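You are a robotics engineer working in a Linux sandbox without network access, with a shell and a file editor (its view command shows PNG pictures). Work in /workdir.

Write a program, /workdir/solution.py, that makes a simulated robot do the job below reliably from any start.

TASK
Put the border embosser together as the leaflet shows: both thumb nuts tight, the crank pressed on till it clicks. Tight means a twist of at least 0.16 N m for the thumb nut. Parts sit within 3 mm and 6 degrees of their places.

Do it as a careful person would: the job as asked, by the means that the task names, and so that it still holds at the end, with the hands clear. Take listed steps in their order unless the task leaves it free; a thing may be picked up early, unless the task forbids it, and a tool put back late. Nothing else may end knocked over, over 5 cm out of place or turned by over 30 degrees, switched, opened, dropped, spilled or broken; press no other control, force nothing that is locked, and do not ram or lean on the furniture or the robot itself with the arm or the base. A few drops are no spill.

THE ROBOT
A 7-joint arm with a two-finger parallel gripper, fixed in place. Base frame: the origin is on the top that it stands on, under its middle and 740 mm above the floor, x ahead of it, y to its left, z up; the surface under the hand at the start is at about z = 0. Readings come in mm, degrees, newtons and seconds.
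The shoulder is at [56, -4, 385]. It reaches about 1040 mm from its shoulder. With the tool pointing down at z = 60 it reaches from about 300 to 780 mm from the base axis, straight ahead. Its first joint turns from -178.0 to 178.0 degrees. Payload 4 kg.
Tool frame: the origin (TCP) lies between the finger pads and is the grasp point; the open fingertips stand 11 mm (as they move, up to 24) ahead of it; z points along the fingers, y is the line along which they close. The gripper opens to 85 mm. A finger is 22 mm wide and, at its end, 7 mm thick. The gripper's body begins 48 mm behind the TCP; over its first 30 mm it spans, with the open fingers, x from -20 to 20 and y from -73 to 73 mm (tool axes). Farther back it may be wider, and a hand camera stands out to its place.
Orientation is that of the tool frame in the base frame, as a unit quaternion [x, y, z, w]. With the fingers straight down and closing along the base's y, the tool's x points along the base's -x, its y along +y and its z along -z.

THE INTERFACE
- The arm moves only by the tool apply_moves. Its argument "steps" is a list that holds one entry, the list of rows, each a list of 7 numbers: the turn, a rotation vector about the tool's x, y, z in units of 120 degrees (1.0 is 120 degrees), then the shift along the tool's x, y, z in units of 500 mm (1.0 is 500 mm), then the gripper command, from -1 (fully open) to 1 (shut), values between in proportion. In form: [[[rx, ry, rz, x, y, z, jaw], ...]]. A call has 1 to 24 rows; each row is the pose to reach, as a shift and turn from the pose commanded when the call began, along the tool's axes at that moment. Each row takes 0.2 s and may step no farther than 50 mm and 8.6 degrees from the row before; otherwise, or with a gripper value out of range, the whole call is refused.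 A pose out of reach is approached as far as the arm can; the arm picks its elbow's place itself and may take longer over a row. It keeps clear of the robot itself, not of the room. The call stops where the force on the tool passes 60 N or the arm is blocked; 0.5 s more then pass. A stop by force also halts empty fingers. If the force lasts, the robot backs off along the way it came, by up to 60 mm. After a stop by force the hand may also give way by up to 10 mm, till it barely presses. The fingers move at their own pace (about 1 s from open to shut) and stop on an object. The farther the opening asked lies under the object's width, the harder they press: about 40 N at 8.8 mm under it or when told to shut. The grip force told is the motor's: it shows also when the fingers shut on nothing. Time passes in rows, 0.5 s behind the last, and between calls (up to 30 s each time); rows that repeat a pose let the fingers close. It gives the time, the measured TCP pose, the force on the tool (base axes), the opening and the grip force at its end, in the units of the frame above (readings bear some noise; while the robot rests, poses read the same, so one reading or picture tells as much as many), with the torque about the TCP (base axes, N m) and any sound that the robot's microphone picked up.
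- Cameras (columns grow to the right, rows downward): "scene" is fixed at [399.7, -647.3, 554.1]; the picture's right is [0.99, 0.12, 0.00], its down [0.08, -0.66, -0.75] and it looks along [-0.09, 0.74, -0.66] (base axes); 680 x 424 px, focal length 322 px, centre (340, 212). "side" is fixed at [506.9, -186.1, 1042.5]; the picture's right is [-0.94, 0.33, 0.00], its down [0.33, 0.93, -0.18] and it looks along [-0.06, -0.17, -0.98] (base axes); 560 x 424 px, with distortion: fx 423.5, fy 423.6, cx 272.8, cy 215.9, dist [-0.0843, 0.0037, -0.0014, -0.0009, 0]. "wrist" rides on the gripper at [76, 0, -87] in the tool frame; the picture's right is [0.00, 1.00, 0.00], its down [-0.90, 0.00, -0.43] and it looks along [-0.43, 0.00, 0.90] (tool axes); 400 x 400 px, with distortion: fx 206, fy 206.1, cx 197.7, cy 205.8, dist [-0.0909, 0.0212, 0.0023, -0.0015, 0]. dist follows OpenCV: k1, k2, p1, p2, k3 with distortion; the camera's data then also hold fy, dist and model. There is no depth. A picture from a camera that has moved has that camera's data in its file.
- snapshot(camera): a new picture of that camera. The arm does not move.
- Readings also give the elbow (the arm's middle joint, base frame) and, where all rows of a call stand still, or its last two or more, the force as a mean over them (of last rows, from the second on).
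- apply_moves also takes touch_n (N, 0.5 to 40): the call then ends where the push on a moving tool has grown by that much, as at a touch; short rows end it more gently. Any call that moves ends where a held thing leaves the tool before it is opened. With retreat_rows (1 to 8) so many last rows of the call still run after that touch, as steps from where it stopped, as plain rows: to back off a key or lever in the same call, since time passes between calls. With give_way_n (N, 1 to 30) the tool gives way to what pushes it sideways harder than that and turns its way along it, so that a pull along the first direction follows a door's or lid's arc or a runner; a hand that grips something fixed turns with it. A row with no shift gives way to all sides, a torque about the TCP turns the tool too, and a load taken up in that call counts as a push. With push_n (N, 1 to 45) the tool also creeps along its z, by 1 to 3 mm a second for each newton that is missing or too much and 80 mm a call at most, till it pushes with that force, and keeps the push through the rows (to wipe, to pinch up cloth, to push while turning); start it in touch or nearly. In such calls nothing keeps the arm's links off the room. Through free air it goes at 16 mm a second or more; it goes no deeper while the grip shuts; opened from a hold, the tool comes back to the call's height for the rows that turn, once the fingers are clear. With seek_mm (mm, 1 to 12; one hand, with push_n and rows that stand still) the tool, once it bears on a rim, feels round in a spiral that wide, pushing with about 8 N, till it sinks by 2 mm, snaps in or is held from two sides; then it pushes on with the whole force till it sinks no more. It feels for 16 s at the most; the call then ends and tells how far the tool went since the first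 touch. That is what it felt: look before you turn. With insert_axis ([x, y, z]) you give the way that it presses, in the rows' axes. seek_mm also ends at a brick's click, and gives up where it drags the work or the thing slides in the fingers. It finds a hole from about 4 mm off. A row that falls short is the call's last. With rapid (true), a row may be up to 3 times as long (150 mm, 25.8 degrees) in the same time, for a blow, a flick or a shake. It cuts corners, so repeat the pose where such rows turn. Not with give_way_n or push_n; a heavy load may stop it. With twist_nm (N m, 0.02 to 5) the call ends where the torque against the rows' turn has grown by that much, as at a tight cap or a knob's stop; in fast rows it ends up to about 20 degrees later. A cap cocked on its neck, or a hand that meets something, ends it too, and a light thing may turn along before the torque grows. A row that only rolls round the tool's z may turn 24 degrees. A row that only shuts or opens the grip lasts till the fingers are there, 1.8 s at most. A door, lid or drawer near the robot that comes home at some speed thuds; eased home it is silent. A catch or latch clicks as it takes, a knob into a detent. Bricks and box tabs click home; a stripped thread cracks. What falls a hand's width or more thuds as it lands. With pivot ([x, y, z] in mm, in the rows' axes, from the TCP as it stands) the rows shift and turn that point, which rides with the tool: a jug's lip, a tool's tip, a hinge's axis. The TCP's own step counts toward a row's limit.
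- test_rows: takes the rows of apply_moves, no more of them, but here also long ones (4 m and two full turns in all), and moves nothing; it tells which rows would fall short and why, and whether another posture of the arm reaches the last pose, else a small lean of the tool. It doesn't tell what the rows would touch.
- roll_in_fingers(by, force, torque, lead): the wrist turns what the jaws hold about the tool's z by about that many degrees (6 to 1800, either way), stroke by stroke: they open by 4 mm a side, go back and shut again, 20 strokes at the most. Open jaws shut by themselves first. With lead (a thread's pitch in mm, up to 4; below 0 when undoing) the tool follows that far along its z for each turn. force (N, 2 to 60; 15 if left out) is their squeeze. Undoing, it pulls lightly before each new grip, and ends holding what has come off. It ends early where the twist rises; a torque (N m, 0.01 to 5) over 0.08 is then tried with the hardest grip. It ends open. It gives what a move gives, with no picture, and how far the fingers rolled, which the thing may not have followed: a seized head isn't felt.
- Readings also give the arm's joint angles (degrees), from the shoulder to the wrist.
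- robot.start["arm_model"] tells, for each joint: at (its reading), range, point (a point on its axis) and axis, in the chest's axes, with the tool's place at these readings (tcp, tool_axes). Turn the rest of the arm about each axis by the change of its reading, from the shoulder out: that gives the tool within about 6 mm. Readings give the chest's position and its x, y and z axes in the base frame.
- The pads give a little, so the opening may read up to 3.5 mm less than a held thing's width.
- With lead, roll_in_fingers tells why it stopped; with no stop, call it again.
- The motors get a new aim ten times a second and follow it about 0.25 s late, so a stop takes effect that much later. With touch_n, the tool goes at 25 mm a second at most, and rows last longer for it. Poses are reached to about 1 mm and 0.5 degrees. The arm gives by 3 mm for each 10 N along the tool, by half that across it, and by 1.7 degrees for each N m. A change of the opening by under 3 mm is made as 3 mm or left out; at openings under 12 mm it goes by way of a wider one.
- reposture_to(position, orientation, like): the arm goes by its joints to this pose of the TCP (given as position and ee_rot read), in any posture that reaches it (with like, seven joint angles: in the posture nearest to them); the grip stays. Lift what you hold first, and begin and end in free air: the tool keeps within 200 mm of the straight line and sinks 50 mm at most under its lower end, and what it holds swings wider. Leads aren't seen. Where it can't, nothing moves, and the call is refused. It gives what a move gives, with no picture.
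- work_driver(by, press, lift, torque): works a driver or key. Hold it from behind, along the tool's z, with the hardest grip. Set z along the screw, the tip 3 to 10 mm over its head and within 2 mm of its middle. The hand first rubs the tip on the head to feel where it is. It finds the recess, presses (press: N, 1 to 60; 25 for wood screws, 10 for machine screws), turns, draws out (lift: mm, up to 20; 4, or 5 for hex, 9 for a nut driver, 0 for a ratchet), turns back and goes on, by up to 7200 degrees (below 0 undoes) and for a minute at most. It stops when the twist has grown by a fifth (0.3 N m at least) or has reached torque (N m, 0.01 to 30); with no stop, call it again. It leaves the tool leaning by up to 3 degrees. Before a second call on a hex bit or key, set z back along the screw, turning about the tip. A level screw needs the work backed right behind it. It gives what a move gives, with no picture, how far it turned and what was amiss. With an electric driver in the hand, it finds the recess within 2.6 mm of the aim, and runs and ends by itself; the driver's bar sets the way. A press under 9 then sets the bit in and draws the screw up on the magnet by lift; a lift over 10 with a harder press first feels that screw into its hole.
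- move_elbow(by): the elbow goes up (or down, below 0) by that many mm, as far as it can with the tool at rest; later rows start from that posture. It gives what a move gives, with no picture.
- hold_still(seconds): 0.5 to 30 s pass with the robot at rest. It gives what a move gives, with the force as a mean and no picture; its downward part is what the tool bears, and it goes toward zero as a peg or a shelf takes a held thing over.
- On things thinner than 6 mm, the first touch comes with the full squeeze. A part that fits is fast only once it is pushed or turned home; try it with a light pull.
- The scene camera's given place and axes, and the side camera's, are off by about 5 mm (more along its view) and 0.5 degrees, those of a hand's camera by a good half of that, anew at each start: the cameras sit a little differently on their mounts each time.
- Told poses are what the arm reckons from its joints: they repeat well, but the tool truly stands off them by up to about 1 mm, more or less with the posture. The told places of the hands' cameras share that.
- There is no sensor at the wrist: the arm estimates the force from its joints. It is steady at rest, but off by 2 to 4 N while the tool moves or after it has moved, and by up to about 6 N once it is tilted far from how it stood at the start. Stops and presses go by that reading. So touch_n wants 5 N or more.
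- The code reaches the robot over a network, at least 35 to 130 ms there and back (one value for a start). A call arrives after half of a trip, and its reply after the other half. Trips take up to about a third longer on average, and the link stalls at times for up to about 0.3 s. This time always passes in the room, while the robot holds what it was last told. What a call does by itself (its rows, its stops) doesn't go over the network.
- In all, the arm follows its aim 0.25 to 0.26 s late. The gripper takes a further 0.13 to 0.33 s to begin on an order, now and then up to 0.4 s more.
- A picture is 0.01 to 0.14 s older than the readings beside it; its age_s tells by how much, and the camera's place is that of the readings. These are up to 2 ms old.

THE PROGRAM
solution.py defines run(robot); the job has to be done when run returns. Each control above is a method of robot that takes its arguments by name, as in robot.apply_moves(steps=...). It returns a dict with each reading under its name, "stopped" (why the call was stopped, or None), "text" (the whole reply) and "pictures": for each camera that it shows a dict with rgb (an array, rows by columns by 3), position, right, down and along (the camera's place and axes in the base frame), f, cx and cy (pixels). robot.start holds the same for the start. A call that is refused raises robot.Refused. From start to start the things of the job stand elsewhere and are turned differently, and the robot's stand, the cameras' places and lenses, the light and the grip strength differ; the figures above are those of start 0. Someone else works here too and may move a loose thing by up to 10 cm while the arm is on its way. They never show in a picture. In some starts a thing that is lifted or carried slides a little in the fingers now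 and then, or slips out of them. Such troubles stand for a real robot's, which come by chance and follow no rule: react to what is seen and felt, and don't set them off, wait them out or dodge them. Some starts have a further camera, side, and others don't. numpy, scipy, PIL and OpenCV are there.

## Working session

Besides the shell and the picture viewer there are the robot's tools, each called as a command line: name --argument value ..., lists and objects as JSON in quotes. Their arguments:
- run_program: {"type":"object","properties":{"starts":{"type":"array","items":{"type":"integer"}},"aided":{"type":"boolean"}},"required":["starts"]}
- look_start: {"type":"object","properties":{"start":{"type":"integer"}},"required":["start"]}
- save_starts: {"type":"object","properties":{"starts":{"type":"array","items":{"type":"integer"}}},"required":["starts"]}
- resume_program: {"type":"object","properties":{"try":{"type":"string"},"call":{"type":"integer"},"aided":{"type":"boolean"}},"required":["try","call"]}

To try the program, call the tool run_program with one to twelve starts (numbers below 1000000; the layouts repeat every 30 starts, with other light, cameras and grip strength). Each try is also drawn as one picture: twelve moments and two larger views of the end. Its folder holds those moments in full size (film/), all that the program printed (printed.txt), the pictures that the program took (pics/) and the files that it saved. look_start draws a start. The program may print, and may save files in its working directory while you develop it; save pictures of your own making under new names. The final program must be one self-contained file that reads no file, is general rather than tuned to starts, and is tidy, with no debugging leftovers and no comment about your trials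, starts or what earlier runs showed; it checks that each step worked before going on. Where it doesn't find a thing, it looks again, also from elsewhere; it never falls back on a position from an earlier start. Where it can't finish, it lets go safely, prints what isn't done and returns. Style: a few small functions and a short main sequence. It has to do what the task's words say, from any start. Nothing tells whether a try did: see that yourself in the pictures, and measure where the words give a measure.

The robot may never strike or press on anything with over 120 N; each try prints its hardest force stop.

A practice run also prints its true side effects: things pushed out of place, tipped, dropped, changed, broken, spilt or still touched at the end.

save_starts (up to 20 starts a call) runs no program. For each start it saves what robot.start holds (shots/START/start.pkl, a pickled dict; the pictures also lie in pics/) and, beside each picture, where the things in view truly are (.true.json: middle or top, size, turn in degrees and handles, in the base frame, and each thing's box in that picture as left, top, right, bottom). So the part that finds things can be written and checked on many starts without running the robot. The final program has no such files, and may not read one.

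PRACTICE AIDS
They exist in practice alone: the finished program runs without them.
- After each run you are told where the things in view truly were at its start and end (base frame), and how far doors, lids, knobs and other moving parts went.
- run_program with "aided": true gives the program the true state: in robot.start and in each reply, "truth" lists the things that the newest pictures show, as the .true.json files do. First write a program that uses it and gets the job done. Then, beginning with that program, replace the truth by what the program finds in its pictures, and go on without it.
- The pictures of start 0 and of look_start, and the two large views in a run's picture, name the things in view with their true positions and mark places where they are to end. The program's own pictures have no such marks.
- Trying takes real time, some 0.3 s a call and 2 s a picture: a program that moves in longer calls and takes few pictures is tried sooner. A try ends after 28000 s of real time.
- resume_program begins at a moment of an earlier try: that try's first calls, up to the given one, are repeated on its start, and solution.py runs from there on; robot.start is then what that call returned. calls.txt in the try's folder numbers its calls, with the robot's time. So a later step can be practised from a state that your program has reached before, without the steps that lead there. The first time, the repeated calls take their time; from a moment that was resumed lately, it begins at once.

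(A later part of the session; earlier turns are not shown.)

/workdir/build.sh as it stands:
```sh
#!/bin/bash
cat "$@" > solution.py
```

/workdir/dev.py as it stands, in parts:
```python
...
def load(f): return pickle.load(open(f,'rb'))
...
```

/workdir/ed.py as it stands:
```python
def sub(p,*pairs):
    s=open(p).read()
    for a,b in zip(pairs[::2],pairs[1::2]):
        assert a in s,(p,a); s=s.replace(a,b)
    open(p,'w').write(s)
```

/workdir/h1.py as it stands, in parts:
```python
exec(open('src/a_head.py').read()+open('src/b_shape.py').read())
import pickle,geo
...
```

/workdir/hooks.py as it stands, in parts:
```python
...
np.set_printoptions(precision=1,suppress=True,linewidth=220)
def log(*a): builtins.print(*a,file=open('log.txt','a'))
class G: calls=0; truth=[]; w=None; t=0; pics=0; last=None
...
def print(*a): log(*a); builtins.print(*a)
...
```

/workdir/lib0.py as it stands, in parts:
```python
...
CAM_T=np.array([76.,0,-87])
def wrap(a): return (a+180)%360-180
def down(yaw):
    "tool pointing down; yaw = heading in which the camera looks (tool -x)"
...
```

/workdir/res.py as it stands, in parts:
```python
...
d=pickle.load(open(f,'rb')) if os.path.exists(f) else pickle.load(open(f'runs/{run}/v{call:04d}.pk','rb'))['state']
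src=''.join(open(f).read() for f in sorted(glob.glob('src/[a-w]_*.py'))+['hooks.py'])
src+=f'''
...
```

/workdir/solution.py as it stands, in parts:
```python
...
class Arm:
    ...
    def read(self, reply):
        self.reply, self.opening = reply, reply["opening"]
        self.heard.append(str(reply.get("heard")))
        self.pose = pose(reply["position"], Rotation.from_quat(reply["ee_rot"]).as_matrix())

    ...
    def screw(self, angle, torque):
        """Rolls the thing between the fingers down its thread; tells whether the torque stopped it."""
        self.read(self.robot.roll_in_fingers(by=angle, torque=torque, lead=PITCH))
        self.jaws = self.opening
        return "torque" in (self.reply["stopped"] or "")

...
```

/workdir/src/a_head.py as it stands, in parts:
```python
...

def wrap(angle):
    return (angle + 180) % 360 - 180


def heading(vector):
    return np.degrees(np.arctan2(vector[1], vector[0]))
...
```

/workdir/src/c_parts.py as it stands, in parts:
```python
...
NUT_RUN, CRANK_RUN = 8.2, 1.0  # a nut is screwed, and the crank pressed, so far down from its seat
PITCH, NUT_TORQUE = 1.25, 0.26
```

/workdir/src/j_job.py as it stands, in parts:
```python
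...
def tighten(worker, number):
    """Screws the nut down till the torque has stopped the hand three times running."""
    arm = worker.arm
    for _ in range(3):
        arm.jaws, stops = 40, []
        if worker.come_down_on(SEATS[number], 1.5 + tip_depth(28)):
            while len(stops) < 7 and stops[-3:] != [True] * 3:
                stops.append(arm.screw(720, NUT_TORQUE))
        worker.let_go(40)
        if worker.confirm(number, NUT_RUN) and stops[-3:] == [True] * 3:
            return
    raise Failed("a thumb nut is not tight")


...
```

run_program --starts '[170,173,209,181,182,183,184,185,186,189,191,192]' --aided true

```text
start 170: the program ran to its end; ended at 1503 s after 817 calls; force stops 0; side effects: none; picture: runs/033_start170/film.png
truly, at the start (base frame, mm): bronze bush middle [639.0, 428.0, 16.0], turned -123.0 degrees; bronze bush middle [532.0, 329.0, 16.0], turned 76.0 degrees; bronze bush middle [465.0, 397.0, 16.0], turned 109.0 degrees; bronze bush middle [406.0, 375.0, 17.0], turned 106.0 degrees; brass pattern roller middle [686.0, 88.0, 43.0], turned 134.0 degrees; rubber roller middle [396.0, 140.0, 42.0], turned -18.0 degrees; strip guide middle [680.0, 190.0, 34.0], turned 160.0 degrees; spacer sleeve middle [675.0, 270.0, 31.0], turned 180.0 degrees; strip guide middle [170.0, 190.0, 34.0], turned -160.0 degrees; spacer sleeve middle [175.0, 270.0, 31.0], turned 180.0 degrees; bridge plate middle [425.0, 332.0, 22.0], turned 180.0 degrees; thumb nut middle [761.0, 293.0, 15.0], turned -52.0 degrees; thumb nut middle [246.0, 408.0, 15.0], turned -52.0 degrees; hand crank middle [160.0, 350.0, 17.0], turned -37.0 degrees; border embosser board middle [425.0, 280.0, 13.0], turned -180.0 degrees
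truly, at the end (base frame, mm): bronze bush middle [410.0, 231.0, 79.0], turned -139.0 degrees; bronze bush middle [440.0, 231.0, 25.0], turned 77.0 degrees; bronze bush middle [440.0, 231.0, 79.0], turned 95.0 degrees; bronze bush middle [410.0, 231.0, 25.0], turned 35.0 degrees; brass pattern roller middle [410.0, 231.0, 60.0], turned 130.0 degrees; rubber roller middle [440.0, 231.0, 51.0], turned -18.0 degrees; strip guide middle [425.0, 202.0, 42.0], turned 180.0 degrees; spacer sleeve middle [487.0, 230.0, 47.0], turned -180.0 degrees; strip guide middle [425.0, 259.0, 42.0], turned 0.0 degrees; spacer sleeve middle [363.0, 231.0, 47.0], turned 147.0 degrees; bridge plate middle [425.0, 231.0, 74.0], turned 180.0 degrees; thumb nut middle [363.0, 230.0, 85.0], turned 175.0 degrees; thumb nut middle [487.0, 230.0, 85.0], turned 151.0 degrees; hand crank middle [391.0, 231.0, 113.0], turned -180.0 degrees; embosser base middle [425.0, 230.0, 50.0], turned 180.0 degrees; border embosser board middle [425.0, 280.0, 13.0], turned 180.0 degrees

start 173: the program ran to its end; ended at 1307 s after 684 calls; force stops 0; side effects: none; picture: runs/033_start173/film.png
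truly, at the start (base frame, mm): bronze bush middle [769.0, -121.0, 16.0], turned -135.0 degrees; bronze bush middle [421.0, 269.0, 16.0], turned -60.0 degrees; bronze bush middle [671.0, 90.0, 10.0], turned 153.0 degrees; bronze bush middle [547.0, 194.0, 16.0], turned 118.0 degrees; brass pattern roller middle [520.0, -162.0, 51.0], turned 111.0 degrees; rubber roller middle [272.0, 76.0, 42.0], turned 176.0 degrees; strip guide middle [615.0, -205.0, 34.0], turned 115.0 degrees; spacer sleeve middle [668.0, -145.0, 31.0], turned 135.0 degrees; strip guide middle [254.0, 156.0, 34.0], turned 155.0 degrees; spacer sleeve middle [315.0, 209.0, 31.0], turned 135.0 degrees; bridge plate middle [535.0, 76.0, 22.0], turned 135.0 degrees; thumb nut middle [656.0, -191.0, 15.0], turned 25.0 degrees; thumb nut middle [237.0, 219.0, 15.0], turned -134.0 degrees; hand crank middle [466.0, 257.0, 17.0], turned -141.0 degrees; border embosser board middle [498.0, 39.0, 13.0], turned 135.0 degrees; embosser base middle [463.0, 4.0, 50.0], turned 135.0 degrees
truly, at the end (base frame, mm): bronze bush middle [453.0, 15.0, 25.0], turned -149.0 degrees; bronze bush middle [474.0, -7.0, 79.0], turned -45.0 degrees; bronze bush middle [453.0, 15.0, 79.0], turned 126.0 degrees; bronze bush middle [474.0, -7.0, 25.0], turned 104.0 degrees; brass pattern roller middle [453.0, 15.0, 60.0], turned 96.0 degrees; rubber roller middle [474.0, -7.0, 51.0], turned 160.0 degrees; strip guide middle [443.0, -17.0, 42.0], turned 135.0 degrees; spacer sleeve middle [420.0, 48.0, 47.0], turned 150.0 degrees; strip guide middle [484.0, 24.0, 42.0], turned 135.0 degrees; spacer sleeve middle [507.0, -40.0, 47.0], turned 89.0 degrees; bridge plate middle [464.0, 4.0, 74.0], turned 135.0 degrees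; thumb nut middle [507.0, -40.0, 85.0], turned -93.0 degrees; thumb nut middle [420.0, 48.0, 85.0], turned 63.0 degrees; hand crank middle [439.0, 28.0, 113.0], turned 136.0 degrees; embosser base middle [463.0, 4.0, 50.0], turned 135.0 degrees; border embosser board middle [499.0, 39.0, 13.0], turned 135.0 degrees

start 209: the program ran to its end; ended at 1619 s after 916 calls; force stops 0; side effects: none; picture: runs/033_start209/film.png
truly, at the start (base frame, mm): bronze bush middle [617.0, 494.0, 10.0], turned 165.0 degrees; bronze bush middle [201.0, 428.0, 16.0], turned 180.0 degrees; bronze bush middle [527.0, 317.0, 16.0], turned 13.0 degrees; bronze bush middle [422.0, 488.0, 9.0], turned -32.0 degrees; brass pattern roller middle [491.0, 199.0, 51.0], turned -167.0 degrees; rubber roller middle [306.0, 204.0, 42.0], turned -82.0 degrees; strip guide middle [630.0, 240.0, 34.0], turned 160.0 degrees; spacer sleeve middle [625.0, 320.0, 31.0], turned 180.0 degrees; strip guide middle [120.0, 240.0, 34.0], turned -160.0 degrees; spacer sleeve middle [125.0, 320.0, 31.0], turned 180.0 degrees; bridge plate middle [375.0, 382.0, 22.0], turned 180.0 degrees; thumb nut middle [512.0, 444.0, 15.0], turned 20.0 degrees; thumb nut middle [464.0, 428.0, 15.0], turned -91.0 degrees; hand crank middle [112.0, 434.0, 17.0], turned -51.0 degrees; border embosser board middle [375.0, 330.0, 13.0], turned 180.0 degrees; embosser base middle [375.0, 280.0, 50.0], turned 180.0 degrees
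truly, at the end (base frame, mm): bronze bush middle [361.0, 280.0, 79.0], turned -3.0 degrees; bronze bush middle [362.0, 280.0, 25.0], turned 136.0 degrees; bronze bush middle [392.0, 280.0, 79.0], turned 26.0 degrees; bronze bush middle [392.0, 279.0, 25.0], turned -47.0 degrees; brass pattern roller middle [362.0, 280.0, 60.0], turned -168.0 degrees; rubber roller middle [392.0, 279.0, 51.0], turned -83.0 degrees; strip guide middle [377.0, 309.0, 42.0], turned 179.0 degrees; spacer sleeve middle [314.0, 281.0, 47.0], turned -165.0 degrees; strip guide middle [376.0, 251.0, 42.0], turned -1.0 degrees; spacer sleeve middle [439.0, 278.0, 47.0], turned 140.0 degrees; bridge plate middle [376.0, 280.0, 74.0], turned 179.0 degrees; thumb nut middle [439.0, 278.0, 85.0], turned -120.0 degrees; thumb nut middle [315.0, 280.0, 85.0], turned 135.0 degrees; hand crank middle [342.0, 280.0, 113.0], turned -179.0 degrees; embosser base middle [377.0, 279.0, 50.0], turned 179.0 degrees; border embosser board middle [375.0, 330.0, 13.0], turned 180.0 degrees

start 181: the program ran to its end; ended at 1431 s after 695 calls; force stops 0; side effects: none; picture: runs/033_start181/film.png
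truly, at the start (base frame, mm): bronze bush middle [200.0, -320.0, 16.0], turned -86.0 degrees; bronze bush middle [647.0, -428.0, 16.0], turned 47.0 degrees; bronze bush middle [367.0, -330.0, 16.0], turned 30.0 degrees; bronze bush middle [573.0, -393.0, 16.0], turned -11.0 degrees; brass pattern roller middle [576.0, -152.0, 51.0], turned 107.0 degrees; rubber roller middle [659.0, -163.0, 42.0], turned 90.0 degrees; strip guide middle [220.0, -190.0, 34.0], turned -20.0 degrees; spacer sleeve middle [225.0, -270.0, 31.0], turned 0.0 degrees; strip guide middle [730.0, -190.0, 34.0], turned 20.0 degrees; spacer sleeve middle [725.0, -270.0, 31.0], turned 0.0 degrees; bridge plate middle [475.0, -332.0, 22.0], turned 0.0 degrees; thumb nut middle [163.0, -170.0, 15.0], turned -7.0 degrees; thumb nut middle [793.0, -262.0, 15.0], turned -95.0 degrees; hand crank middle [468.0, -444.0, 13.0], turned -9.0 degrees; border embosser leaflet middle [523.0, 38.0, 133.0], turned -16.0 degrees
truly, at the end (base frame, mm): bronze bush middle [459.0, -232.0, 79.0], turned -55.0 degrees; bronze bush middle [490.0, -231.0, 79.0], turned 54.0 degrees; bronze bush middle [490.0, -231.0, 25.0], turned 33.0 degrees; bronze bush middle [459.0, -232.0, 25.0], turned -21.0 degrees; brass pattern roller middle [490.0, -231.0, 60.0], turned 113.0 degrees; rubber roller middle [458.0, -232.0, 51.0], turned 84.0 degrees; strip guide middle [474.0, -203.0, 42.0], turned 1.0 degrees; spacer sleeve middle [412.0, -231.0, 47.0], turned 31.0 degrees; strip guide middle [474.0, -261.0, 42.0], turned 1.0 degrees; spacer sleeve middle [536.0, -231.0, 47.0], turned -14.0 degrees; bridge plate middle [474.0, -232.0, 74.0], turned 1.0 degrees; thumb nut middle [536.0, -231.0, 85.0], turned -110.0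 degrees; thumb nut middle [412.0, -232.0, 85.0], turned 116.0 degrees; hand crank middle [509.0, -231.0, 113.0], turned -1.0 degrees; embosser base middle [474.0, -231.0, 50.0], turned 0.0 degrees; border embosser board middle [475.0, -280.0, 13.0], turned 0.0 degrees

start 182: the program ran to its end; ended at 1288 s after 640 calls; force stops 0; side effects: none; picture: runs/033_start182/film.png
truly, at the start (base frame, mm): bronze bush middle [267.0, 369.0, 16.0], turned -68.0 degrees; bronze bush middle [307.0, 385.0, 16.0], turned 100.0 degrees; bronze bush middle [544.0, 332.0, 16.0], turned -166.0 degrees; bronze bush middle [393.0, 372.0, 16.0], turned -93.0 degrees; brass pattern roller middle [660.0, 72.0, 43.0], turned -59.0 degrees; rubber roller middle [452.0, 145.0, 42.0], turned 77.0 degrees; strip guide middle [680.0, 190.0, 34.0], turned 160.0 degrees; spacer sleeve middle [675.0, 270.0, 31.0], turned 180.0 degrees; strip guide middle [170.0, 190.0, 34.0], turned -160.0 degrees; spacer sleeve middle [175.0, 270.0, 31.0], turned 180.0 degrees; bridge plate middle [425.0, 332.0, 22.0], turned 180.0 degrees; thumb nut middle [741.0, 141.0, 15.0], turned -52.0 degrees; thumb nut middle [311.0, 241.0, 15.0], turned -127.0 degrees; hand crank middle [542.0, 438.0, 13.0], turned -75.0 degrees; embosser base middle [425.0, 230.0, 50.0], turned 180.0 degrees; border embosser board middle [425.0, 280.0, 13.0], turned 180.0 degrees
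truly, at the end (base frame, mm): bronze bush middle [410.0, 230.0, 25.0], turned -97.0 degrees; bronze bush middle [441.0, 230.0, 79.0], turned 70.0 degrees; bronze bush middle [441.0, 230.0, 25.0], turned -167.0 degrees; bronze bush middle [410.0, 230.0, 79.0], turned -109.0 degrees; brass pattern roller middle [411.0, 230.0, 60.0], turned -60.0 degrees; rubber roller middle [441.0, 230.0, 51.0], turned 92.0 degrees; strip guide middle [425.0, 201.0, 42.0], turned 180.0 degrees; spacer sleeve middle [487.0, 231.0, 47.0], turned 180.0 degrees; strip guide middle [425.0, 259.0, 42.0], turned 0.0 degrees; spacer sleeve middle [363.0, 230.0, 47.0], turned 150.0 degrees; bridge plate middle [426.0, 230.0, 74.0], turned -180.0 degrees; thumb nut middle [363.0, 230.0, 85.0], turned -166.0 degrees; thumb nut middle [487.0, 230.0, 85.0], turned 115.0 degrees; hand crank middle [391.0, 230.0, 113.0], turned -180.0 degrees; embosser base middle [425.0, 230.0, 50.0], turned 180.0 degrees; border embosser board middle [425.0, 280.0, 13.0], turned 180.0 degrees

start 183: the program ran to its end; ended at 1476 s after 825 calls; force stops 0; side effects: none; picture: runs/033_start183/film.png
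truly, at the start (base frame, mm): bronze bush middle [694.0, 403.0, 16.0], turned -44.0 degrees; bronze bush middle [549.0, 345.0, 16.0], turned -51.0 degrees; bronze bush middle [655.0, 446.0, 16.0], turned 91.0 degrees; bronze bush middle [319.0, 441.0, 16.0], turned -22.0 degrees; brass pattern roller middle [527.0, 181.0, 51.0], turned -142.0 degrees; rubber roller middle [265.0, 204.0, 42.0], turned 165.0 degrees; strip guide middle [680.0, 240.0, 34.0], turned 160.0 degrees; spacer sleeve middle [675.0, 320.0, 31.0], turned -180.0 degrees; strip guide middle [170.0, 240.0, 34.0], turned -160.0 degrees; spacer sleeve middle [175.0, 320.0, 31.0], turned -180.0 degrees; bridge plate middle [425.0, 382.0, 22.0], turned -180.0 degrees; thumb nut middle [749.0, 280.0, 15.0], turned -39.0 degrees; thumb nut middle [101.0, 351.0, 15.0], turned 124.0 degrees; hand crank middle [263.0, 426.0, 17.0], turned -79.0 degrees; embosser base middle [425.0, 280.0, 50.0], turned -180.0 degrees; border embosser board middle [425.0, 330.0, 13.0], turned -180.0 degrees
truly, at the end (base frame, mm): bronze bush middle [410.0, 281.0, 79.0], turned -43.0 degrees; bronze bush middle [410.0, 280.0, 25.0], turned -52.0 degrees; bronze bush middle [441.0, 280.0, 25.0], turned 92.0 degrees; bronze bush middle [441.0, 281.0, 79.0], turned -52.0 degrees; brass pattern roller middle [410.0, 281.0, 60.0], turned -142.0 degrees; rubber roller middle [441.0, 281.0, 51.0], turned 150.0 degrees; strip guide middle [425.0, 251.0, 42.0], turned -180.0 degrees; spacer sleeve middle [487.0, 280.0, 47.0], turned -180.0 degrees; strip guide middle [425.0, 309.0, 42.0], turned -180.0 degrees; spacer sleeve middle [363.0, 280.0, 47.0], turned 150.0 degrees; bridge plate middle [426.0, 281.0, 74.0], turned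 180.0 degrees; thumb nut middle [363.0, 280.0, 85.0], turned -139.0 degrees; thumb nut middle [487.0, 280.0, 85.0], turned -67.0 degrees; hand crank middle [391.0, 280.0, 113.0], turned -179.0 degrees; embosser base middle [425.0, 280.0, 50.0], turned 180.0 degrees; border embosser board middle [425.0, 330.0, 13.0], turned 180.0 degrees

start 184: the program ran to its end; ended at 1266 s after 642 calls; force stops 0; side effects: none; picture: runs/033_start184/film.png
truly, at the start (base frame, mm): bronze bush middle [708.0, 214.0, 16.0], turned 161.0 degrees; bronze bush middle [77.0, 418.0, 16.0], turned 75.0 degrees; bronze bush middle [675.0, 266.0, 16.0], turned -177.0 degrees; bronze bush middle [376.0, 488.0, 9.0], turned 43.0 degrees; brass pattern roller middle [466.0, 191.0, 51.0], turned -51.0 degrees; rubber roller middle [250.0, 186.0, 42.0], turned 125.0 degrees; strip guide middle [630.0, 240.0, 34.0], turned 160.0 degrees; spacer sleeve middle [625.0, 320.0, 31.0], turned 180.0 degrees; strip guide middle [120.0, 240.0, 34.0], turned -160.0 degrees; spacer sleeve middle [125.0, 320.0, 31.0], turned 180.0 degrees; bridge plate middle [375.0, 382.0, 22.0], turned 180.0 degrees; thumb nut middle [255.0, 309.0, 15.0], turned 12.0 degrees; thumb nut middle [184.0, 475.0, 15.0], turned -109.0 degrees; hand crank middle [545.0, 482.0, 13.0], turned 73.0 degrees; embosser base middle [375.0, 280.0, 50.0], turned 180.0 degrees; border embosser board middle [375.0, 330.0, 13.0], turned 180.0 degrees
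truly, at the end (base frame, mm): bronze bush middle [360.0, 280.0, 25.0], turned 176.0 degrees; bronze bush middle [360.0, 281.0, 79.0], turned 12.0 degrees; bronze bush middle [391.0, 281.0, 79.0], turned -161.0 degrees; bronze bush middle [391.0, 280.0, 25.0], turned 28.0 degrees; brass pattern roller middle [360.0, 281.0, 60.0], turned -51.0 degrees; rubber roller middle [390.0, 280.0, 51.0], turned 125.0 degrees; strip guide middle [375.0, 252.0, 42.0], turned -180.0 degrees; spacer sleeve middle [437.0, 280.0, 47.0], turned -180.0 degrees; strip guide middle [375.0, 309.0, 42.0], turned 180.0 degrees; spacer sleeve middle [313.0, 280.0, 47.0], turned 150.0 degrees; bridge plate middle [376.0, 280.0, 74.0], turned -180.0 degrees; thumb nut middle [437.0, 280.0, 85.0], turned -104.0 degrees; thumb nut middle [313.0, 280.0, 85.0], turned 87.0 degrees; hand crank middle [341.0, 281.0, 113.0], turned 180.0 degrees; embosser base middle [375.0, 280.0, 50.0], turned -180.0 degrees; border embosser board middle [375.0, 330.0, 13.0], turned 180.0 degrees

start 185: the program ran to its end; ended at 1394 s after 735 calls; force stops 0; side effects: none; picture: runs/033_start185/film.png
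truly, at the start (base frame, mm): bronze bush middle [689.0, 328.0, 16.0], turned 66.0 degrees; bronze bush middle [59.0, 360.0, 16.0], turned 116.0 degrees; bronze bush middle [421.0, 433.0, 16.0], turned 105.0 degrees; bronze bush middle [63.0, 283.0, 16.0], turned -175.0 degrees; brass pattern roller middle [582.0, 232.0, 51.0], turned -73.0 degrees; rubber roller middle [502.0, 191.0, 42.0], turned -114.0 degrees; strip guide middle [630.0, 240.0, 34.0], turned 160.0 degrees; spacer sleeve middle [625.0, 320.0, 31.0], turned -180.0 degrees; strip guide middle [120.0, 240.0, 34.0], turned -160.0 degrees; spacer sleeve middle [125.0, 320.0, 31.0], turned -180.0 degrees; bridge plate middle [375.0, 382.0, 22.0], turned -180.0 degrees; thumb nut middle [479.0, 460.0, 15.0], turned -102.0 degrees; thumb nut middle [312.0, 439.0, 15.0], turned -40.0 degrees; hand crank middle [189.0, 492.0, 13.0], turned 144.0 degrees; border embosser leaflet middle [358.0, 20.0, 133.0], turned 177.0 degrees; embosser base middle [375.0, 280.0, 50.0], turned -180.0 degrees
truly, at the end (base frame, mm): bronze bush middle [360.0, 280.0, 25.0], turned 66.0 degrees; bronze bush middle [360.0, 281.0, 79.0], turned 53.0 degrees; bronze bush middle [391.0, 281.0, 79.0], turned 105.0 degrees; bronze bush middle [390.0, 280.0, 25.0], turned 140.0 degrees; brass pattern roller middle [360.0, 281.0, 60.0], turned -72.0 degrees; rubber roller middle [391.0, 281.0, 51.0], turned -99.0 degrees; strip guide middle [375.0, 251.0, 42.0], turned 180.0 degrees; spacer sleeve middle [437.0, 280.0, 47.0], turned 180.0 degrees; strip guide middle [375.0, 309.0, 42.0], turned 180.0 degrees; spacer sleeve middle [313.0, 280.0, 47.0], turned 150.0 degrees; bridge plate middle [375.0, 281.0, 74.0], turned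 180.0 degrees; thumb nut middle [313.0, 280.0, 85.0], turned 125.0 degrees; thumb nut middle [437.0, 280.0, 85.0], turned 161.0 degrees; hand crank middle [341.0, 280.0, 113.0], turned -179.0 degrees; embosser base middle [375.0, 280.0, 50.0], turned 180.0 degrees; border embosser board middle [375.0, 330.0, 13.0], turned 180.0 degrees

start 186: the program ran to its end; ended at 1286 s after 648 calls; force stops 0; side effects: none; picture: runs/033_start186/film.png
truly, at the start (base frame, mm): bronze bush middle [519.0, 245.0, 10.0], turned 155.0 degrees; bronze bush middle [386.0, 98.0, 16.0], turned 97.0 degrees; bronze bush middle [590.0, -27.0, 16.0], turned -126.0 degrees; bronze bush middle [404.0, 281.0, 16.0], turned -116.0 degrees; brass pattern roller middle [517.0, -148.0, 51.0], turned 155.0 degrees; rubber roller middle [325.0, 77.0, 43.0], turned -84.0 degrees; strip guide middle [615.0, -205.0, 34.0], turned 115.0 degrees; spacer sleeve middle [668.0, -145.0, 31.0], turned 135.0 degrees; strip guide middle [254.0, 156.0, 34.0], turned 155.0 degrees; spacer sleeve middle [315.0, 209.0, 31.0], turned 135.0 degrees; bridge plate middle [535.0, 76.0, 22.0], turned 135.0 degrees; thumb nut middle [532.0, 190.0, 15.0], turned -143.0 degrees; thumb nut middle [462.0, 218.0, 15.0], turned -122.0 degrees; hand crank middle [334.0, 308.0, 17.0], turned 51.0 degrees; embosser base middle [463.0, 4.0, 50.0], turned 135.0 degrees; border embosser board middle [498.0, 39.0, 13.0], turned 135.0 degrees
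truly, at the end (base frame, mm): bronze bush middle [453.0, 14.0, 79.0], turned 106.0 degrees; bronze bush middle [453.0, 15.0, 25.0], turned 82.0 degrees; bronze bush middle [475.0, -7.0, 25.0], turned -127.0 degrees; bronze bush middle [474.0, -7.0, 79.0], turned -162.0 degrees; brass pattern roller middle [453.0, 14.0, 60.0], turned 139.0 degrees; rubber roller middle [475.0, -7.0, 51.0], turned -85.0 degrees; strip guide middle [484.0, 24.0, 42.0], turned 135.0 degrees; spacer sleeve middle [507.0, -40.0, 47.0], turned 150.0 degrees; strip guide middle [443.0, -17.0, 42.0], turned 135.0 degrees; spacer sleeve middle [419.0, 48.0, 47.0], turned 90.0 degrees; bridge plate middle [464.0, 4.0, 74.0], turned 135.0 degrees; thumb nut middle [507.0, -40.0, 85.0], turned 75.0 degrees; thumb nut middle [420.0, 48.0, 85.0], turned 90.0 degrees; hand crank middle [439.0, 28.0, 113.0], turned 136.0 degrees; embosser base middle [463.0, 4.0, 50.0], turned 135.0 degrees; border embosser board middle [499.0, 39.0, 13.0], turned 135.0 degrees

start 189: the program ran to its end; ended at 1410 s after 791 calls; force stops 0; side effects: none; picture: runs/033_start189/film.png
truly, at the start (base frame, mm): bronze bush middle [378.0, -734.0, 16.0], turned -105.0 degrees; bronze bush middle [329.0, -162.0, 16.0], turned 84.0 degrees; bronze bush middle [246.0, -573.0, 16.0], turned -18.0 degrees; bronze bush middle [229.0, -245.0, 16.0], turned -60.0 degrees; brass pattern roller middle [149.0, -601.0, 51.0], turned 59.0 degrees; rubber roller middle [177.0, -298.0, 42.0], turned -118.0 degrees; strip guide middle [190.0, -680.0, 34.0], turned 70.0 degrees; spacer sleeve middle [270.0, -675.0, 31.0], turned 90.0 degrees; strip guide middle [190.0, -170.0, 34.0], turned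 110.0 degrees; spacer sleeve middle [270.0, -175.0, 31.0], turned 90.0 degrees; bridge plate middle [332.0, -425.0, 22.0], turned 90.0 degrees; thumb nut middle [436.0, -476.0, 12.0], turned 179.0 degrees; thumb nut middle [407.0, -139.0, 15.0], turned 109.0 degrees; hand crank middle [347.0, -606.0, 17.0], turned 146.0 degrees; border embosser board middle [280.0, -425.0, 13.0], turned 90.0 degrees; embosser base middle [230.0, -425.0, 50.0], turned 90.0 degrees
truly, at the end (base frame, mm): bronze bush middle [230.0, -410.0, 79.0], turned -121.0 degrees; bronze bush middle [230.0, -441.0, 25.0], turned 44.0 degrees; bronze bush middle [230.0, -410.0, 25.0], turned -63.0 degrees; bronze bush middle [231.0, -440.0, 79.0], turned -150.0 degrees; brass pattern roller middle [230.0, -410.0, 60.0], turned 59.0 degrees; rubber roller middle [230.0, -441.0, 51.0], turned -119.0 degrees; strip guide middle [259.0, -425.0, 42.0], turned 90.0 degrees; spacer sleeve middle [231.0, -487.0, 47.0], turned 90.0 degrees; strip guide middle [201.0, -425.0, 42.0], turned -89.0 degrees; spacer sleeve middle [231.0, -363.0, 47.0], turned 75.0 degrees; bridge plate middle [230.0, -425.0, 74.0], turned 90.0 degrees; thumb nut middle [230.0, -363.0, 85.0], turned -15.0 degrees; thumb nut middle [230.0, -487.0, 85.0], turned -78.0 degrees; hand crank middle [230.0, -391.0, 113.0], turned 91.0 degrees; embosser base middle [230.0, -425.0, 50.0], turned 90.0 degrees; border embosser board middle [280.0, -425.0, 13.0], turned 90.0 degrees

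start 191: the program ran to its end; ended at 1389 s after 746 calls; force stops 0; side effects: none; picture: runs/033_start191/film.png
truly, at the start (base frame, mm): bronze bush middle [504.0, 461.0, 16.0], turned -58.0 degrees; bronze bush middle [175.0, 433.0, 16.0], turned 89.0 degrees; bronze bush middle [539.0, 286.0, 16.0], turned -21.0 degrees; bronze bush middle [456.0, 451.0, 16.0], turned 8.0 degrees; brass pattern roller middle [669.0, 246.0, 23.0], turned -81.0 degrees; rubber roller middle [339.0, 198.0, 42.0], turned -164.0 degrees; strip guide middle [822.0, 142.0, 10.0], turned -165.0 degrees; spacer sleeve middle [675.0, 320.0, 31.0], turned 180.0 degrees; strip guide middle [170.0, 240.0, 34.0], turned -160.0 degrees; spacer sleeve middle [175.0, 320.0, 31.0], turned 180.0 degrees; bridge plate middle [425.0, 382.0, 22.0], turned 180.0 degrees; thumb nut middle [288.0, 441.0, 15.0], turned -59.0 degrees; thumb nut middle [136.0, 331.0, 15.0], turned 88.0 degrees; hand crank middle [748.0, 359.0, 17.0], turned 122.0 degrees; embosser base middle [425.0, 280.0, 50.0], turned 180.0 degrees; border embosser board middle [425.0, 330.0, 13.0], turned 180.0 degrees
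truly, at the end (base frame, mm): bronze bush middle [410.0, 281.0, 79.0], turned -74.0 degrees; bronze bush middle [441.0, 280.0, 25.0], turned 44.0 degrees; bronze bush middle [441.0, 281.0, 79.0], turned -21.0 degrees; bronze bush middle [410.0, 280.0, 25.0], turned -7.0 degrees; brass pattern roller middle [410.0, 281.0, 60.0], turned -23.0 degrees; rubber roller middle [441.0, 280.0, 51.0], turned -165.0 degrees; strip guide middle [426.0, 310.0, 42.0], turned 180.0 degrees; spacer sleeve middle [487.0, 280.0, 47.0], turned 180.0 degrees; strip guide middle [425.0, 252.0, 42.0], turned 179.0 degrees; spacer sleeve middle [363.0, 280.0, 47.0], turned 149.0 degrees; bridge plate middle [425.0, 281.0, 74.0], turned 180.0 degrees; thumb nut middle [363.0, 280.0, 85.0], turned 160.0 degrees; thumb nut middle [487.0, 280.0, 85.0], turned -82.0 degrees; hand crank middle [391.0, 281.0, 113.0], turned 179.0 degrees; embosser base middle [425.0, 280.0, 50.0], turned 180.0 degrees; border embosser board middle [425.0, 330.0, 13.0], turned 180.0 degrees

start 192: the program ran to its end; ended at 1399 s after 767 calls; force stops 0; side effects: none; picture: runs/033_start192/film.png
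truly, at the start (base frame, mm): bronze bush middle [557.0, 278.0, 16.0], turned 92.0 degrees; bronze bush middle [205.0, 363.0, 16.0], turned -73.0 degrees; bronze bush middle [735.0, 279.0, 16.0], turned 3.0 degrees; bronze bush middle [95.0, 301.0, 16.0], turned -51.0 degrees; brass pattern roller middle [542.0, 127.0, 22.0], turned -17.0 degrees; rubber roller middle [286.0, 189.0, 42.0], turned 162.0 degrees; strip guide middle [680.0, 240.0, 34.0], turned 160.0 degrees; spacer sleeve middle [675.0, 320.0, 31.0], turned -180.0 degrees; strip guide middle [170.0, 240.0, 34.0], turned -160.0 degrees; spacer sleeve middle [175.0, 320.0, 31.0], turned -180.0 degrees; bridge plate middle [425.0, 382.0, 22.0], turned -180.0 degrees; thumb nut middle [334.0, 462.0, 15.0], turned -11.0 degrees; thumb nut middle [546.0, 366.0, 15.0], turned 167.0 degrees; hand crank middle [647.0, 415.0, 17.0], turned -32.0 degrees; border embosser leaflet middle [353.0, 21.0, 133.0], turned 175.0 degrees; embosser base middle [425.0, 280.0, 50.0], turned -180.0 degrees
truly, at the end (base frame, mm): bronze bush middle [441.0, 280.0, 25.0], turned 108.0 degrees; bronze bush middle [410.0, 280.0, 79.0], turned -118.0 degrees; bronze bush middle [441.0, 281.0, 79.0], turned 19.0 degrees; bronze bush middle [410.0, 280.0, 25.0], turned -111.0 degrees; brass pattern roller middle [410.0, 280.0, 60.0], turned -130.0 degrees; rubber roller middle [441.0, 281.0, 51.0], turned 146.0 degrees; strip guide middle [425.0, 251.0, 42.0], turned 179.0 degrees; spacer sleeve middle [363.0, 280.0, 47.0], turned -165.0 degrees; strip guide middle [425.0, 309.0, 42.0], turned -180.0 degrees; spacer sleeve middle [487.0, 280.0, 47.0], turned 135.0 degrees; bridge plate middle [425.0, 281.0, 74.0], turned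 180.0 degrees; thumb nut middle [487.0, 280.0, 85.0], turned -168.0 degrees; thumb nut middle [363.0, 280.0, 85.0], turned 48.0 degrees; hand crank middle [391.0, 281.0, 113.0], turned 178.0 degrees; embosser base middle [425.0, 280.0, 50.0], turned 180.0 degrees; border embosser board middle [425.0, 330.0, 13.0], turned 180.0 degrees
```

```bash
cd /workdir; python3 lg.py runs/033_* | grep -v "plan stage\|it sank and\|stock:.*MISSING \[\]\|sits False\|move_elbow" | cut -c1-160
```

```text
===== runs/033_start170
S1  #110 review BUSH [18.6 -144.8 10.6] t9 s0.55 [err [0.4 -0.2 1.6] t9]
S3  #187 held change [-0.2 0.1 2.2] -0.4 [err [-0.5 -0.7 1.4] t0]
S4  #219 held change [-0.1 0.1 0.6] -0.2 [err [-0.2 -0.7 2.2] t0]
S5  plan seat cost 7.1 w20 tip [0. 4. 43.5] lean 14/14 gaps 2.5/7
  #245 {'touch_n': 8} {'out of reach, approached as far as the arm can': "row 6 (row 6: the arm would meet the robot's body; short by 5.0 mm and 0.0 degrees)"}
  #246 {'touch_n': 8} {'out of reach, approached as far as the arm can': "row 1 (row 1: the arm would meet the robot's body; short by 5.0 mm and 0.0 degrees)"}
  #246 FAILED in pick: the fingers did not get down to the strip guide; pos [169.5 191.7 80.8] op 25.2
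  #288 review GUIDE [99.8 -161.1 26. ] t180 s0.47 [err [-0.3 0.7 0. ] t0]
S11  #619 held change [0.3 -0. 2.3] -0.0 [err [0.2 0.2 1.3] t0]
S12  #671 held change [-0.3 0.1 0.2] -0.1 [err [0.5 0.2 2.8] t1]
  #672 lower True [0.5 -0.1 2.5]
 #817 t1503 cpu160 end
===== runs/033_start173
S2  #166 sits True [-1.4 -0.1 0.2] s0.42 raised 0.36 [err [1.6 -0.3 -0.6] t0] base 0.59
 #684 t1307 cpu152 end
===== runs/033_start181
  #185 lower True [-4.2 -0.5 2.5]
  #195 BASE True 2 s0.57 [-1. -1.8] 0.5 [(array([0.2, 0.3]), np.float64(-0.8))]
S3  #220 {'push_n': 12} {'': [-5.6, 2.5, 0.7]}
  #220 lower False [-5.1 2.5 6. ]
  #224 held change [0.7 0.4 3.6] 0.3 [err [0.4 -0.5 0.2] t6]
  #228 lower False [-0.5 0.7 5.7]
  #232 held change [-0. 0.3 4.1] 0.0 [err [0.6 -1.1 0.9] t2]
S5  #283 review GUIDE [256.7 36.9 26. ] t0 s0.43 [err [0.3 -1.7 0. ] t0]
S6  #339 sits True [-0.3 0.8 0. ] s0.39 raised 0.20 [err [0.1 -1.9 0.2] t0] base 0.48
  ROLL 720 720 720 104s 1s 211s
 #695 t1431 cpu181 end
===== runs/033_start182
S4  #219 held change [-0.1 0.2 -2.2] 0.0 [err [0.3 0.4 1.8] t0]
 #640 t1288 cpu134 end
===== runs/033_start183
S0  #77 FAILED in pick: the fingers did not close on the bush; pos [693.7 403. 43.3] op 13.7
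S5  #265 {} the held thing left the tool{}
  #265 FAILED in travel: the strip guide has left the fingers; pos [278.5 295. 119.5] op 11.0
  #315 GONE BUSH [-269.1 -120.5 8.4] t0 s0.54 [err [54.2 21.2 0.4] t0]
  #336 held change [-0.4 -0.3 -1.4] 0.0 [err [0.1 0.1 1.7] t0]
  #684 {} the held thing left the tool{}
  #684 FAILED in travel: the hand crank has left the fingers; pos [393.7 407.1 63.5] op 11.0
 #825 t1476 cpu162 end
===== runs/033_start184
 #642 t1266 cpu126 end
===== runs/033_start185
  #71 review GUIDE [572.1 -260.8 18. ] t0 s-0.12 [err [-316.8 301.7 -8. ] t0] REJECTED
S1  #121 {} the held thing left the tool{}
  #121 FAILED in travel: the bush has left the fingers; pos [689.5 327.3 59.3] op 13.1
S4  #273 review GUIDE [-255.3 39.6 27.7] t1 s0.47 [err [0.8 0.1 1.7] t0]
  #286 held change [-0.2 0.3 0.6] -0.0 [err [0.4 0.1 1.7] t1]
S8  #430 lower True [0.1 -0.2 4.4]
  #639 held change [-0.2 0.3 -1.1] 0.2 [err [0.7 0.1 2.2] t90]
  #676 held change [0.6 0.2 -0.4] 0.0 [err [0.6 -1.7 -0.1] t4]
 #735 t1394 cpu164 end
===== runs/033_start186
 #648 t1286 cpu132 end
===== runs/033_start189
S0  #80 {} the held thing left the tool{}
  #80 FAILED in travel: the bush has left the fingers; pos [325.2 -250.7 68.1] op 12.9
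S5  #331 {} the held thing left the tool{}
  #331 FAILED in travel: the strip guide has left the fingers; pos [239.3 -570.1 103.9] op 10.8
 #791 t1410 cpu165 end
===== runs/033_start191
  #43 test: would fall short: row 17, 18, 19, 20, 21, 22, 23, 24 (row 17: joint 6 at its end (1 is at the shoulder); short by 40.0 mm and 0.0 degrees; no clear 
  #46 test: would fall short: row 18, 19, 20, 21, 22, 23, 24 (row 18: joint 6 at its end (1 is at the shoulder); short by 38.0 mm and 0.0 degrees; no clear post
  #46 FAILED in travel: a place is out of reach; pos [425.6 330. 339.7] op 85.1
 #746 t1389 cpu153 end
===== runs/033_start192
  #43 test: would fall short: row 17, 18, 19, 20, 21, 22, 23, 24 (row 17: joint 6 at its end (1 is at the shoulder); short by 40.0 mm and 0.0 degrees; no clear 
  #46 test: would fall short: row 18, 19, 20, 21, 22, 23, 24 (row 18: joint 6 at its end (1 is at the shoulder); short by 38.0 mm and 0.0 degrees; no clear post
  #46 FAILED in travel: a place is out of reach; pos [425.8 330.5 339.8] op 85.3
S0  #100 {} the held thing left the tool{}
  #100 FAILED in travel: the bush has left the fingers; pos [116.4 312.4 98.5] op 12.7
S1  #190 review BUSH [331.6 -19.7 8.3] t0 s0.47 [err [-0.2 1.7 0.3] t0]
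S6  #443 sits True [-0.3 -0.3 -0.1] s0.22 raised 0.11 [err [0.5 1. 0.2] t0] base 0.50
S7  #475 sits True [-0.4 -0.9 -0. ] s0.33 raised 0.18 [err [0.3 2.1 0.2] t0] base 0.50
S11  #605 sits True [-0.7 -0.7 -0.6] s0.38 raised 0.22 [err [0.8 1.6 0.7] t0] base 0.49
S12  #658 sits True [-0.6 -0.7 -0.5] s0.42 raised 0.25 [err [0.4 1.9 0.7] t0] base 0.45
  #678 sits True [-1. -0.2 -0.3] s0.42 raised 0.27 [err [0.6 1.6 0.5] t0] base 0.51
  #746 sits True [-0.5 -0.5 0.1] s0.39 raised 0.31 [err [0.4 1.9 0.1] t0] base 0.46
 #767 t1399 cpu176 end
===== runs/033_start209
  #78 review NUT [-138.4 -162.7 7. ] t0 s0.38 [err [1.7 -0.4 0. ] t0]
S1  #149 FAILED in pick: the fingers did not close on the bush; pos [526.8 317.1 41.2] op 12.8
S4  plan seat cost 5.3 w20 tip [-0. -2. 27.5] lean 21/21 gaps 4.5/7
  #290 held change [-0. -0.2 -0.1] -0.0 [err [1.8 0. 1.8] t1]
S6  #364 {'push_n': 12} {'': [1.6, -2.5, -0.5]}
  #364 lower True [1.3 -2.8 0. ]
  #374 BASE True 2 s0.50 [-1.8 0.7] -0.9 [(array([1.3, 0.3]), np.float64(-0.5))]
  #441 sits True [-1.3 0.3 0.3] s0.36 raised 0.33 [err [1.8 -0.5 -0.5] t0] base 0.51
S9  #449 review BUSH [-160.6 -46.2 10.4] t60 s-0.28 [err [-56.3 10.3 2.4] t0] REJECTED
  #524 sits True [-0.8 -0.4 0.6] s0.45 raised 0.35 [err [1.6 0.3 -0.2] t0] base 0.48
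  #545 {} the held thing left the tool{}
  #545 FAILED in travel: the bush has left the fingers; pos [560.6 408. 68.8] op 12.8
S11  #749 sits True [-0.7 -0. 0. ] s0.43 raised 0.29 [err [1.8 0.3 0.5] t0] base 0.50
  #884 held change [-0.3 -0.1 -1.4] 0.0 [err [0.9 0.1 1.7] t1]
 #916 t1619 cpu196 end
```

```bash
cd /workdir && sed -n '/fill_seat 2/,/fill_seat 4/p' runs/033_start181/log.txt | cut -c1-220; grep -m1 "  base" runs/033_start181/log.txt; for r in runs/02[689]_* runs/03[123]_*; do grep -h "picked off" $r/log.txt | awk '{s+=$NF;n++}END{if(n)printf "%.0f ", s/n}'; done; echo; python3 - <<'E'
import pickle,glob
for r in ('runs/033_start181','runs/032_start180','runs/033_start182'):
    d=pickle.load(open(sorted(glob.glob(r+'/v*.pk'))[-1],'rb'))
    print([(t['name'],t['centre'],t.get('yaw')) for t in d['truth'] if 'nut' in t['name']])
E
```

```text
#160 t224 cpu115 == fill_seat 2
  #168 review RUBBER [184.   66.2  34. ] t0 s0.50 [err [-0.3 -0.8  0. ] t0] 
  plan seat cost 0.1 w30 tip [ 0.   0.  27.5] lean 0/0 gaps 7/7
  #175 picked off [ 0.4  0.  -0.2] op 29.9 31.0
  #181 held change [-0.7 -0.1  0.6] -0.4  [err [-0.2 -0.1 -0.3] t1]
  #185 apply_moves {'push_n': 12} stopped in row 3: it sank and bears again, or is held from two sides; the commanded pose i {'the tool went since the first touch': [-4.9, 0.2, -13.3]} F [-1.8, 0.0, 1.6]
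  #185 lower True [-4.2 -0.5  2.5]
  #195 BASE True 2 s0.57 [-1.  -1.8] 0.5 [(array([0.2, 0.3]), np.float64(-0.8))]
  #195 sits True [-1.1  0.5 -0.3] s0.45 raised 0.34  [err [ 0.5 -0.6 -0.6] t0] base 0.57
#195 t273 cpu118 == fill_seat 3
  #203 review BRASS [103.5  78.2  43. ] t0 s0.45 [err [ 0.2 -0.8  0. ] t0] 
  plan seat cost 0.6 w30 tip [-2.   0.  27.5] lean 0/0 gaps 7/7
  #210 picked off [-0.8  0.  -0.1] op 29.9 27.8
  #216 held change [-0.2 -0.4 -0.6] -0.1  [err [ 0.1 -0.3  0.5] t1]
  #220 apply_moves {'push_n': 12}  {'the tool went since the first touch': [-5.6, 2.5, 0.7]} F [-0.2, -1.0, 5.2]
  #220 lower False [-5.1  2.5  6. ]
  #224 held change [0.7 0.4 3.6] 0.3  [err [ 0.4 -0.5  0.2] t6]
  #228 apply_moves {'push_n': 12} stopped in row 3: it sank and bears again, or is held from two sides; the commanded pose i {'the tool went since the first touch': [-1.2, 1.5, -11.5]} F [-0.8, -1.2, -1.9]
  #228 lower False [-0.5  0.7  5.7]
  #232 held change [-0.   0.3  4.1] 0.0  [err [ 0.6 -1.1  0.9] t2]
  #233 lower True [ 0.  -0.3  2. ]
  #243 sits True [-0.5 -0.1  0.1] s0.30 raised 0.21  [err [ 0.3  0.1 -0.6] t0] base 0.53
#243 t356 cpu123 == fill_seat 4
  base [ 474.9 -230.9    8. ] 0.2 mount [  -1.4  -29.2 -114.3] [ 0.2  0.  -0.2] gains [0.91, 0.87, 0.84]
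33 28 40 29 36 28 27 31 31 35 26 31 30 36 26 30 28 31 30 27 26 30 38 29 31 31 24 37 35 29 28 26 27 32 31 28 30 31 34 33 32 29 24 36 32 36 33 28 32 25 35 34 34 35 34 28 37 25 32 29 27 31 37 27 34 27 24 25 30 28 
[('thumb nut', [536.0, -231.0, 85.0], -110.0), ('thumb nut', [412.0, -232.0, 85.0], 116.0)]
[('thumb nut', [413.0, -230.0, 85.0], -62.0), ('thumb nut', [537.0, -232.0, 85.0], -121.0)]
[('thumb nut', [363.0, 230.0, 85.0], -166.0), ('thumb nut', [487.0, 230.0, 85.0], 115.0)]
```

```bash
cd /workdir && python3 - <<'E'
from ed import sub
sub('src/c_parts.py','PITCH, NUT_TORQUE = 1.25, 0.26','PITCH = 1.25\nNUT_TORQUES = 0.26, 0.23, 0.2  # N m; a lower one is asked for where the fingers slip first')
sub('src/j_job.py','''    for _ in range(3):
        arm.jaws, stops = 40, []''','''    for torque in NUT_TORQUES:
        arm.jaws, stops = 40, []''','arm.screw(720, NUT_TORQUE)','arm.screw(720, torque)')
E
./build.sh src/[a-w]_*.py && python3 -c "import solution" && (python3 -m pyflakes solution.py; python3 -m pycodestyle --max-line-length=130 solution.py) 2>&1 | head; grep -n "print\|open(\|truth\|pickle" solution.py; awk 'length>130' solution.py | wc -l; tail -c 200 solution.py | cat -A | tail -5; python3 - <<'E'
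import ast,re
src=open('/workdir/solution.py').read(); t=ast.parse(src)
names=[n.name for n in ast.walk(t) if isinstance(n,(ast.FunctionDef,ast.ClassDef))]+[x.id for n in t.body if isinstance(n,ast.Assign) for y in n.targets for x in ast.walk(y) if isinstance(x,ast.Name)]
print([n for n in set(names) if len(re.findall(r'\b'+n+r'\b',src))<2])
print(sorted(((n.end_lineno-n.lineno+1,n.name) for n in ast.walk(t) if isinstance(n,ast.FunctionDef)),reverse=True)[:8])
E
```

```text
python3.13: No module named pyflakes
python3.13: No module named pycodestyle
459:        printed = self.covered([apply(each.pose, LEAFLET.points) for each in others if each.shape is LEAFLET])
460:        backdrop[printed] = np.maximum(backdrop[printed], 0.6)
1565:        print("The embosser is not finished:", error)
0
        print("The embosser is not finished:", error)$
    if worker.table:$
        worker.stand_back()$
$
$
['wrap']
[(27, 'put'), (24, 'travel'), (20, '__init__'), (19, 'pick'), (19, 'fit'), (19, 'calibrate'), (18, 'grips'), (18, 'find_table')]
```

```bash
cd /workdir && python3 - <<'E'
from ed import sub
sub('src/a_head.py','''def wrap(angle):
    return (angle + 180) % 360 - 180


''','')
sub('hooks.py','def log(*a):','def wrap(a): return (a+180)%360-180\ndef log(*a):')
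s=open('src/j_job.py').read().rstrip()+'\n'; open('src/j_job.py','w').write(s)
E
./build.sh src/[a-w]_*.py && python3 -c "import solution" && rm -rf old/src_034 && cp -r src old/src_034 && md5sum solution.py && wc -l solution.py
```

```text
7b111e6facf10f48caa297ae902bc1c5  solution.py
1563 solution.py
```

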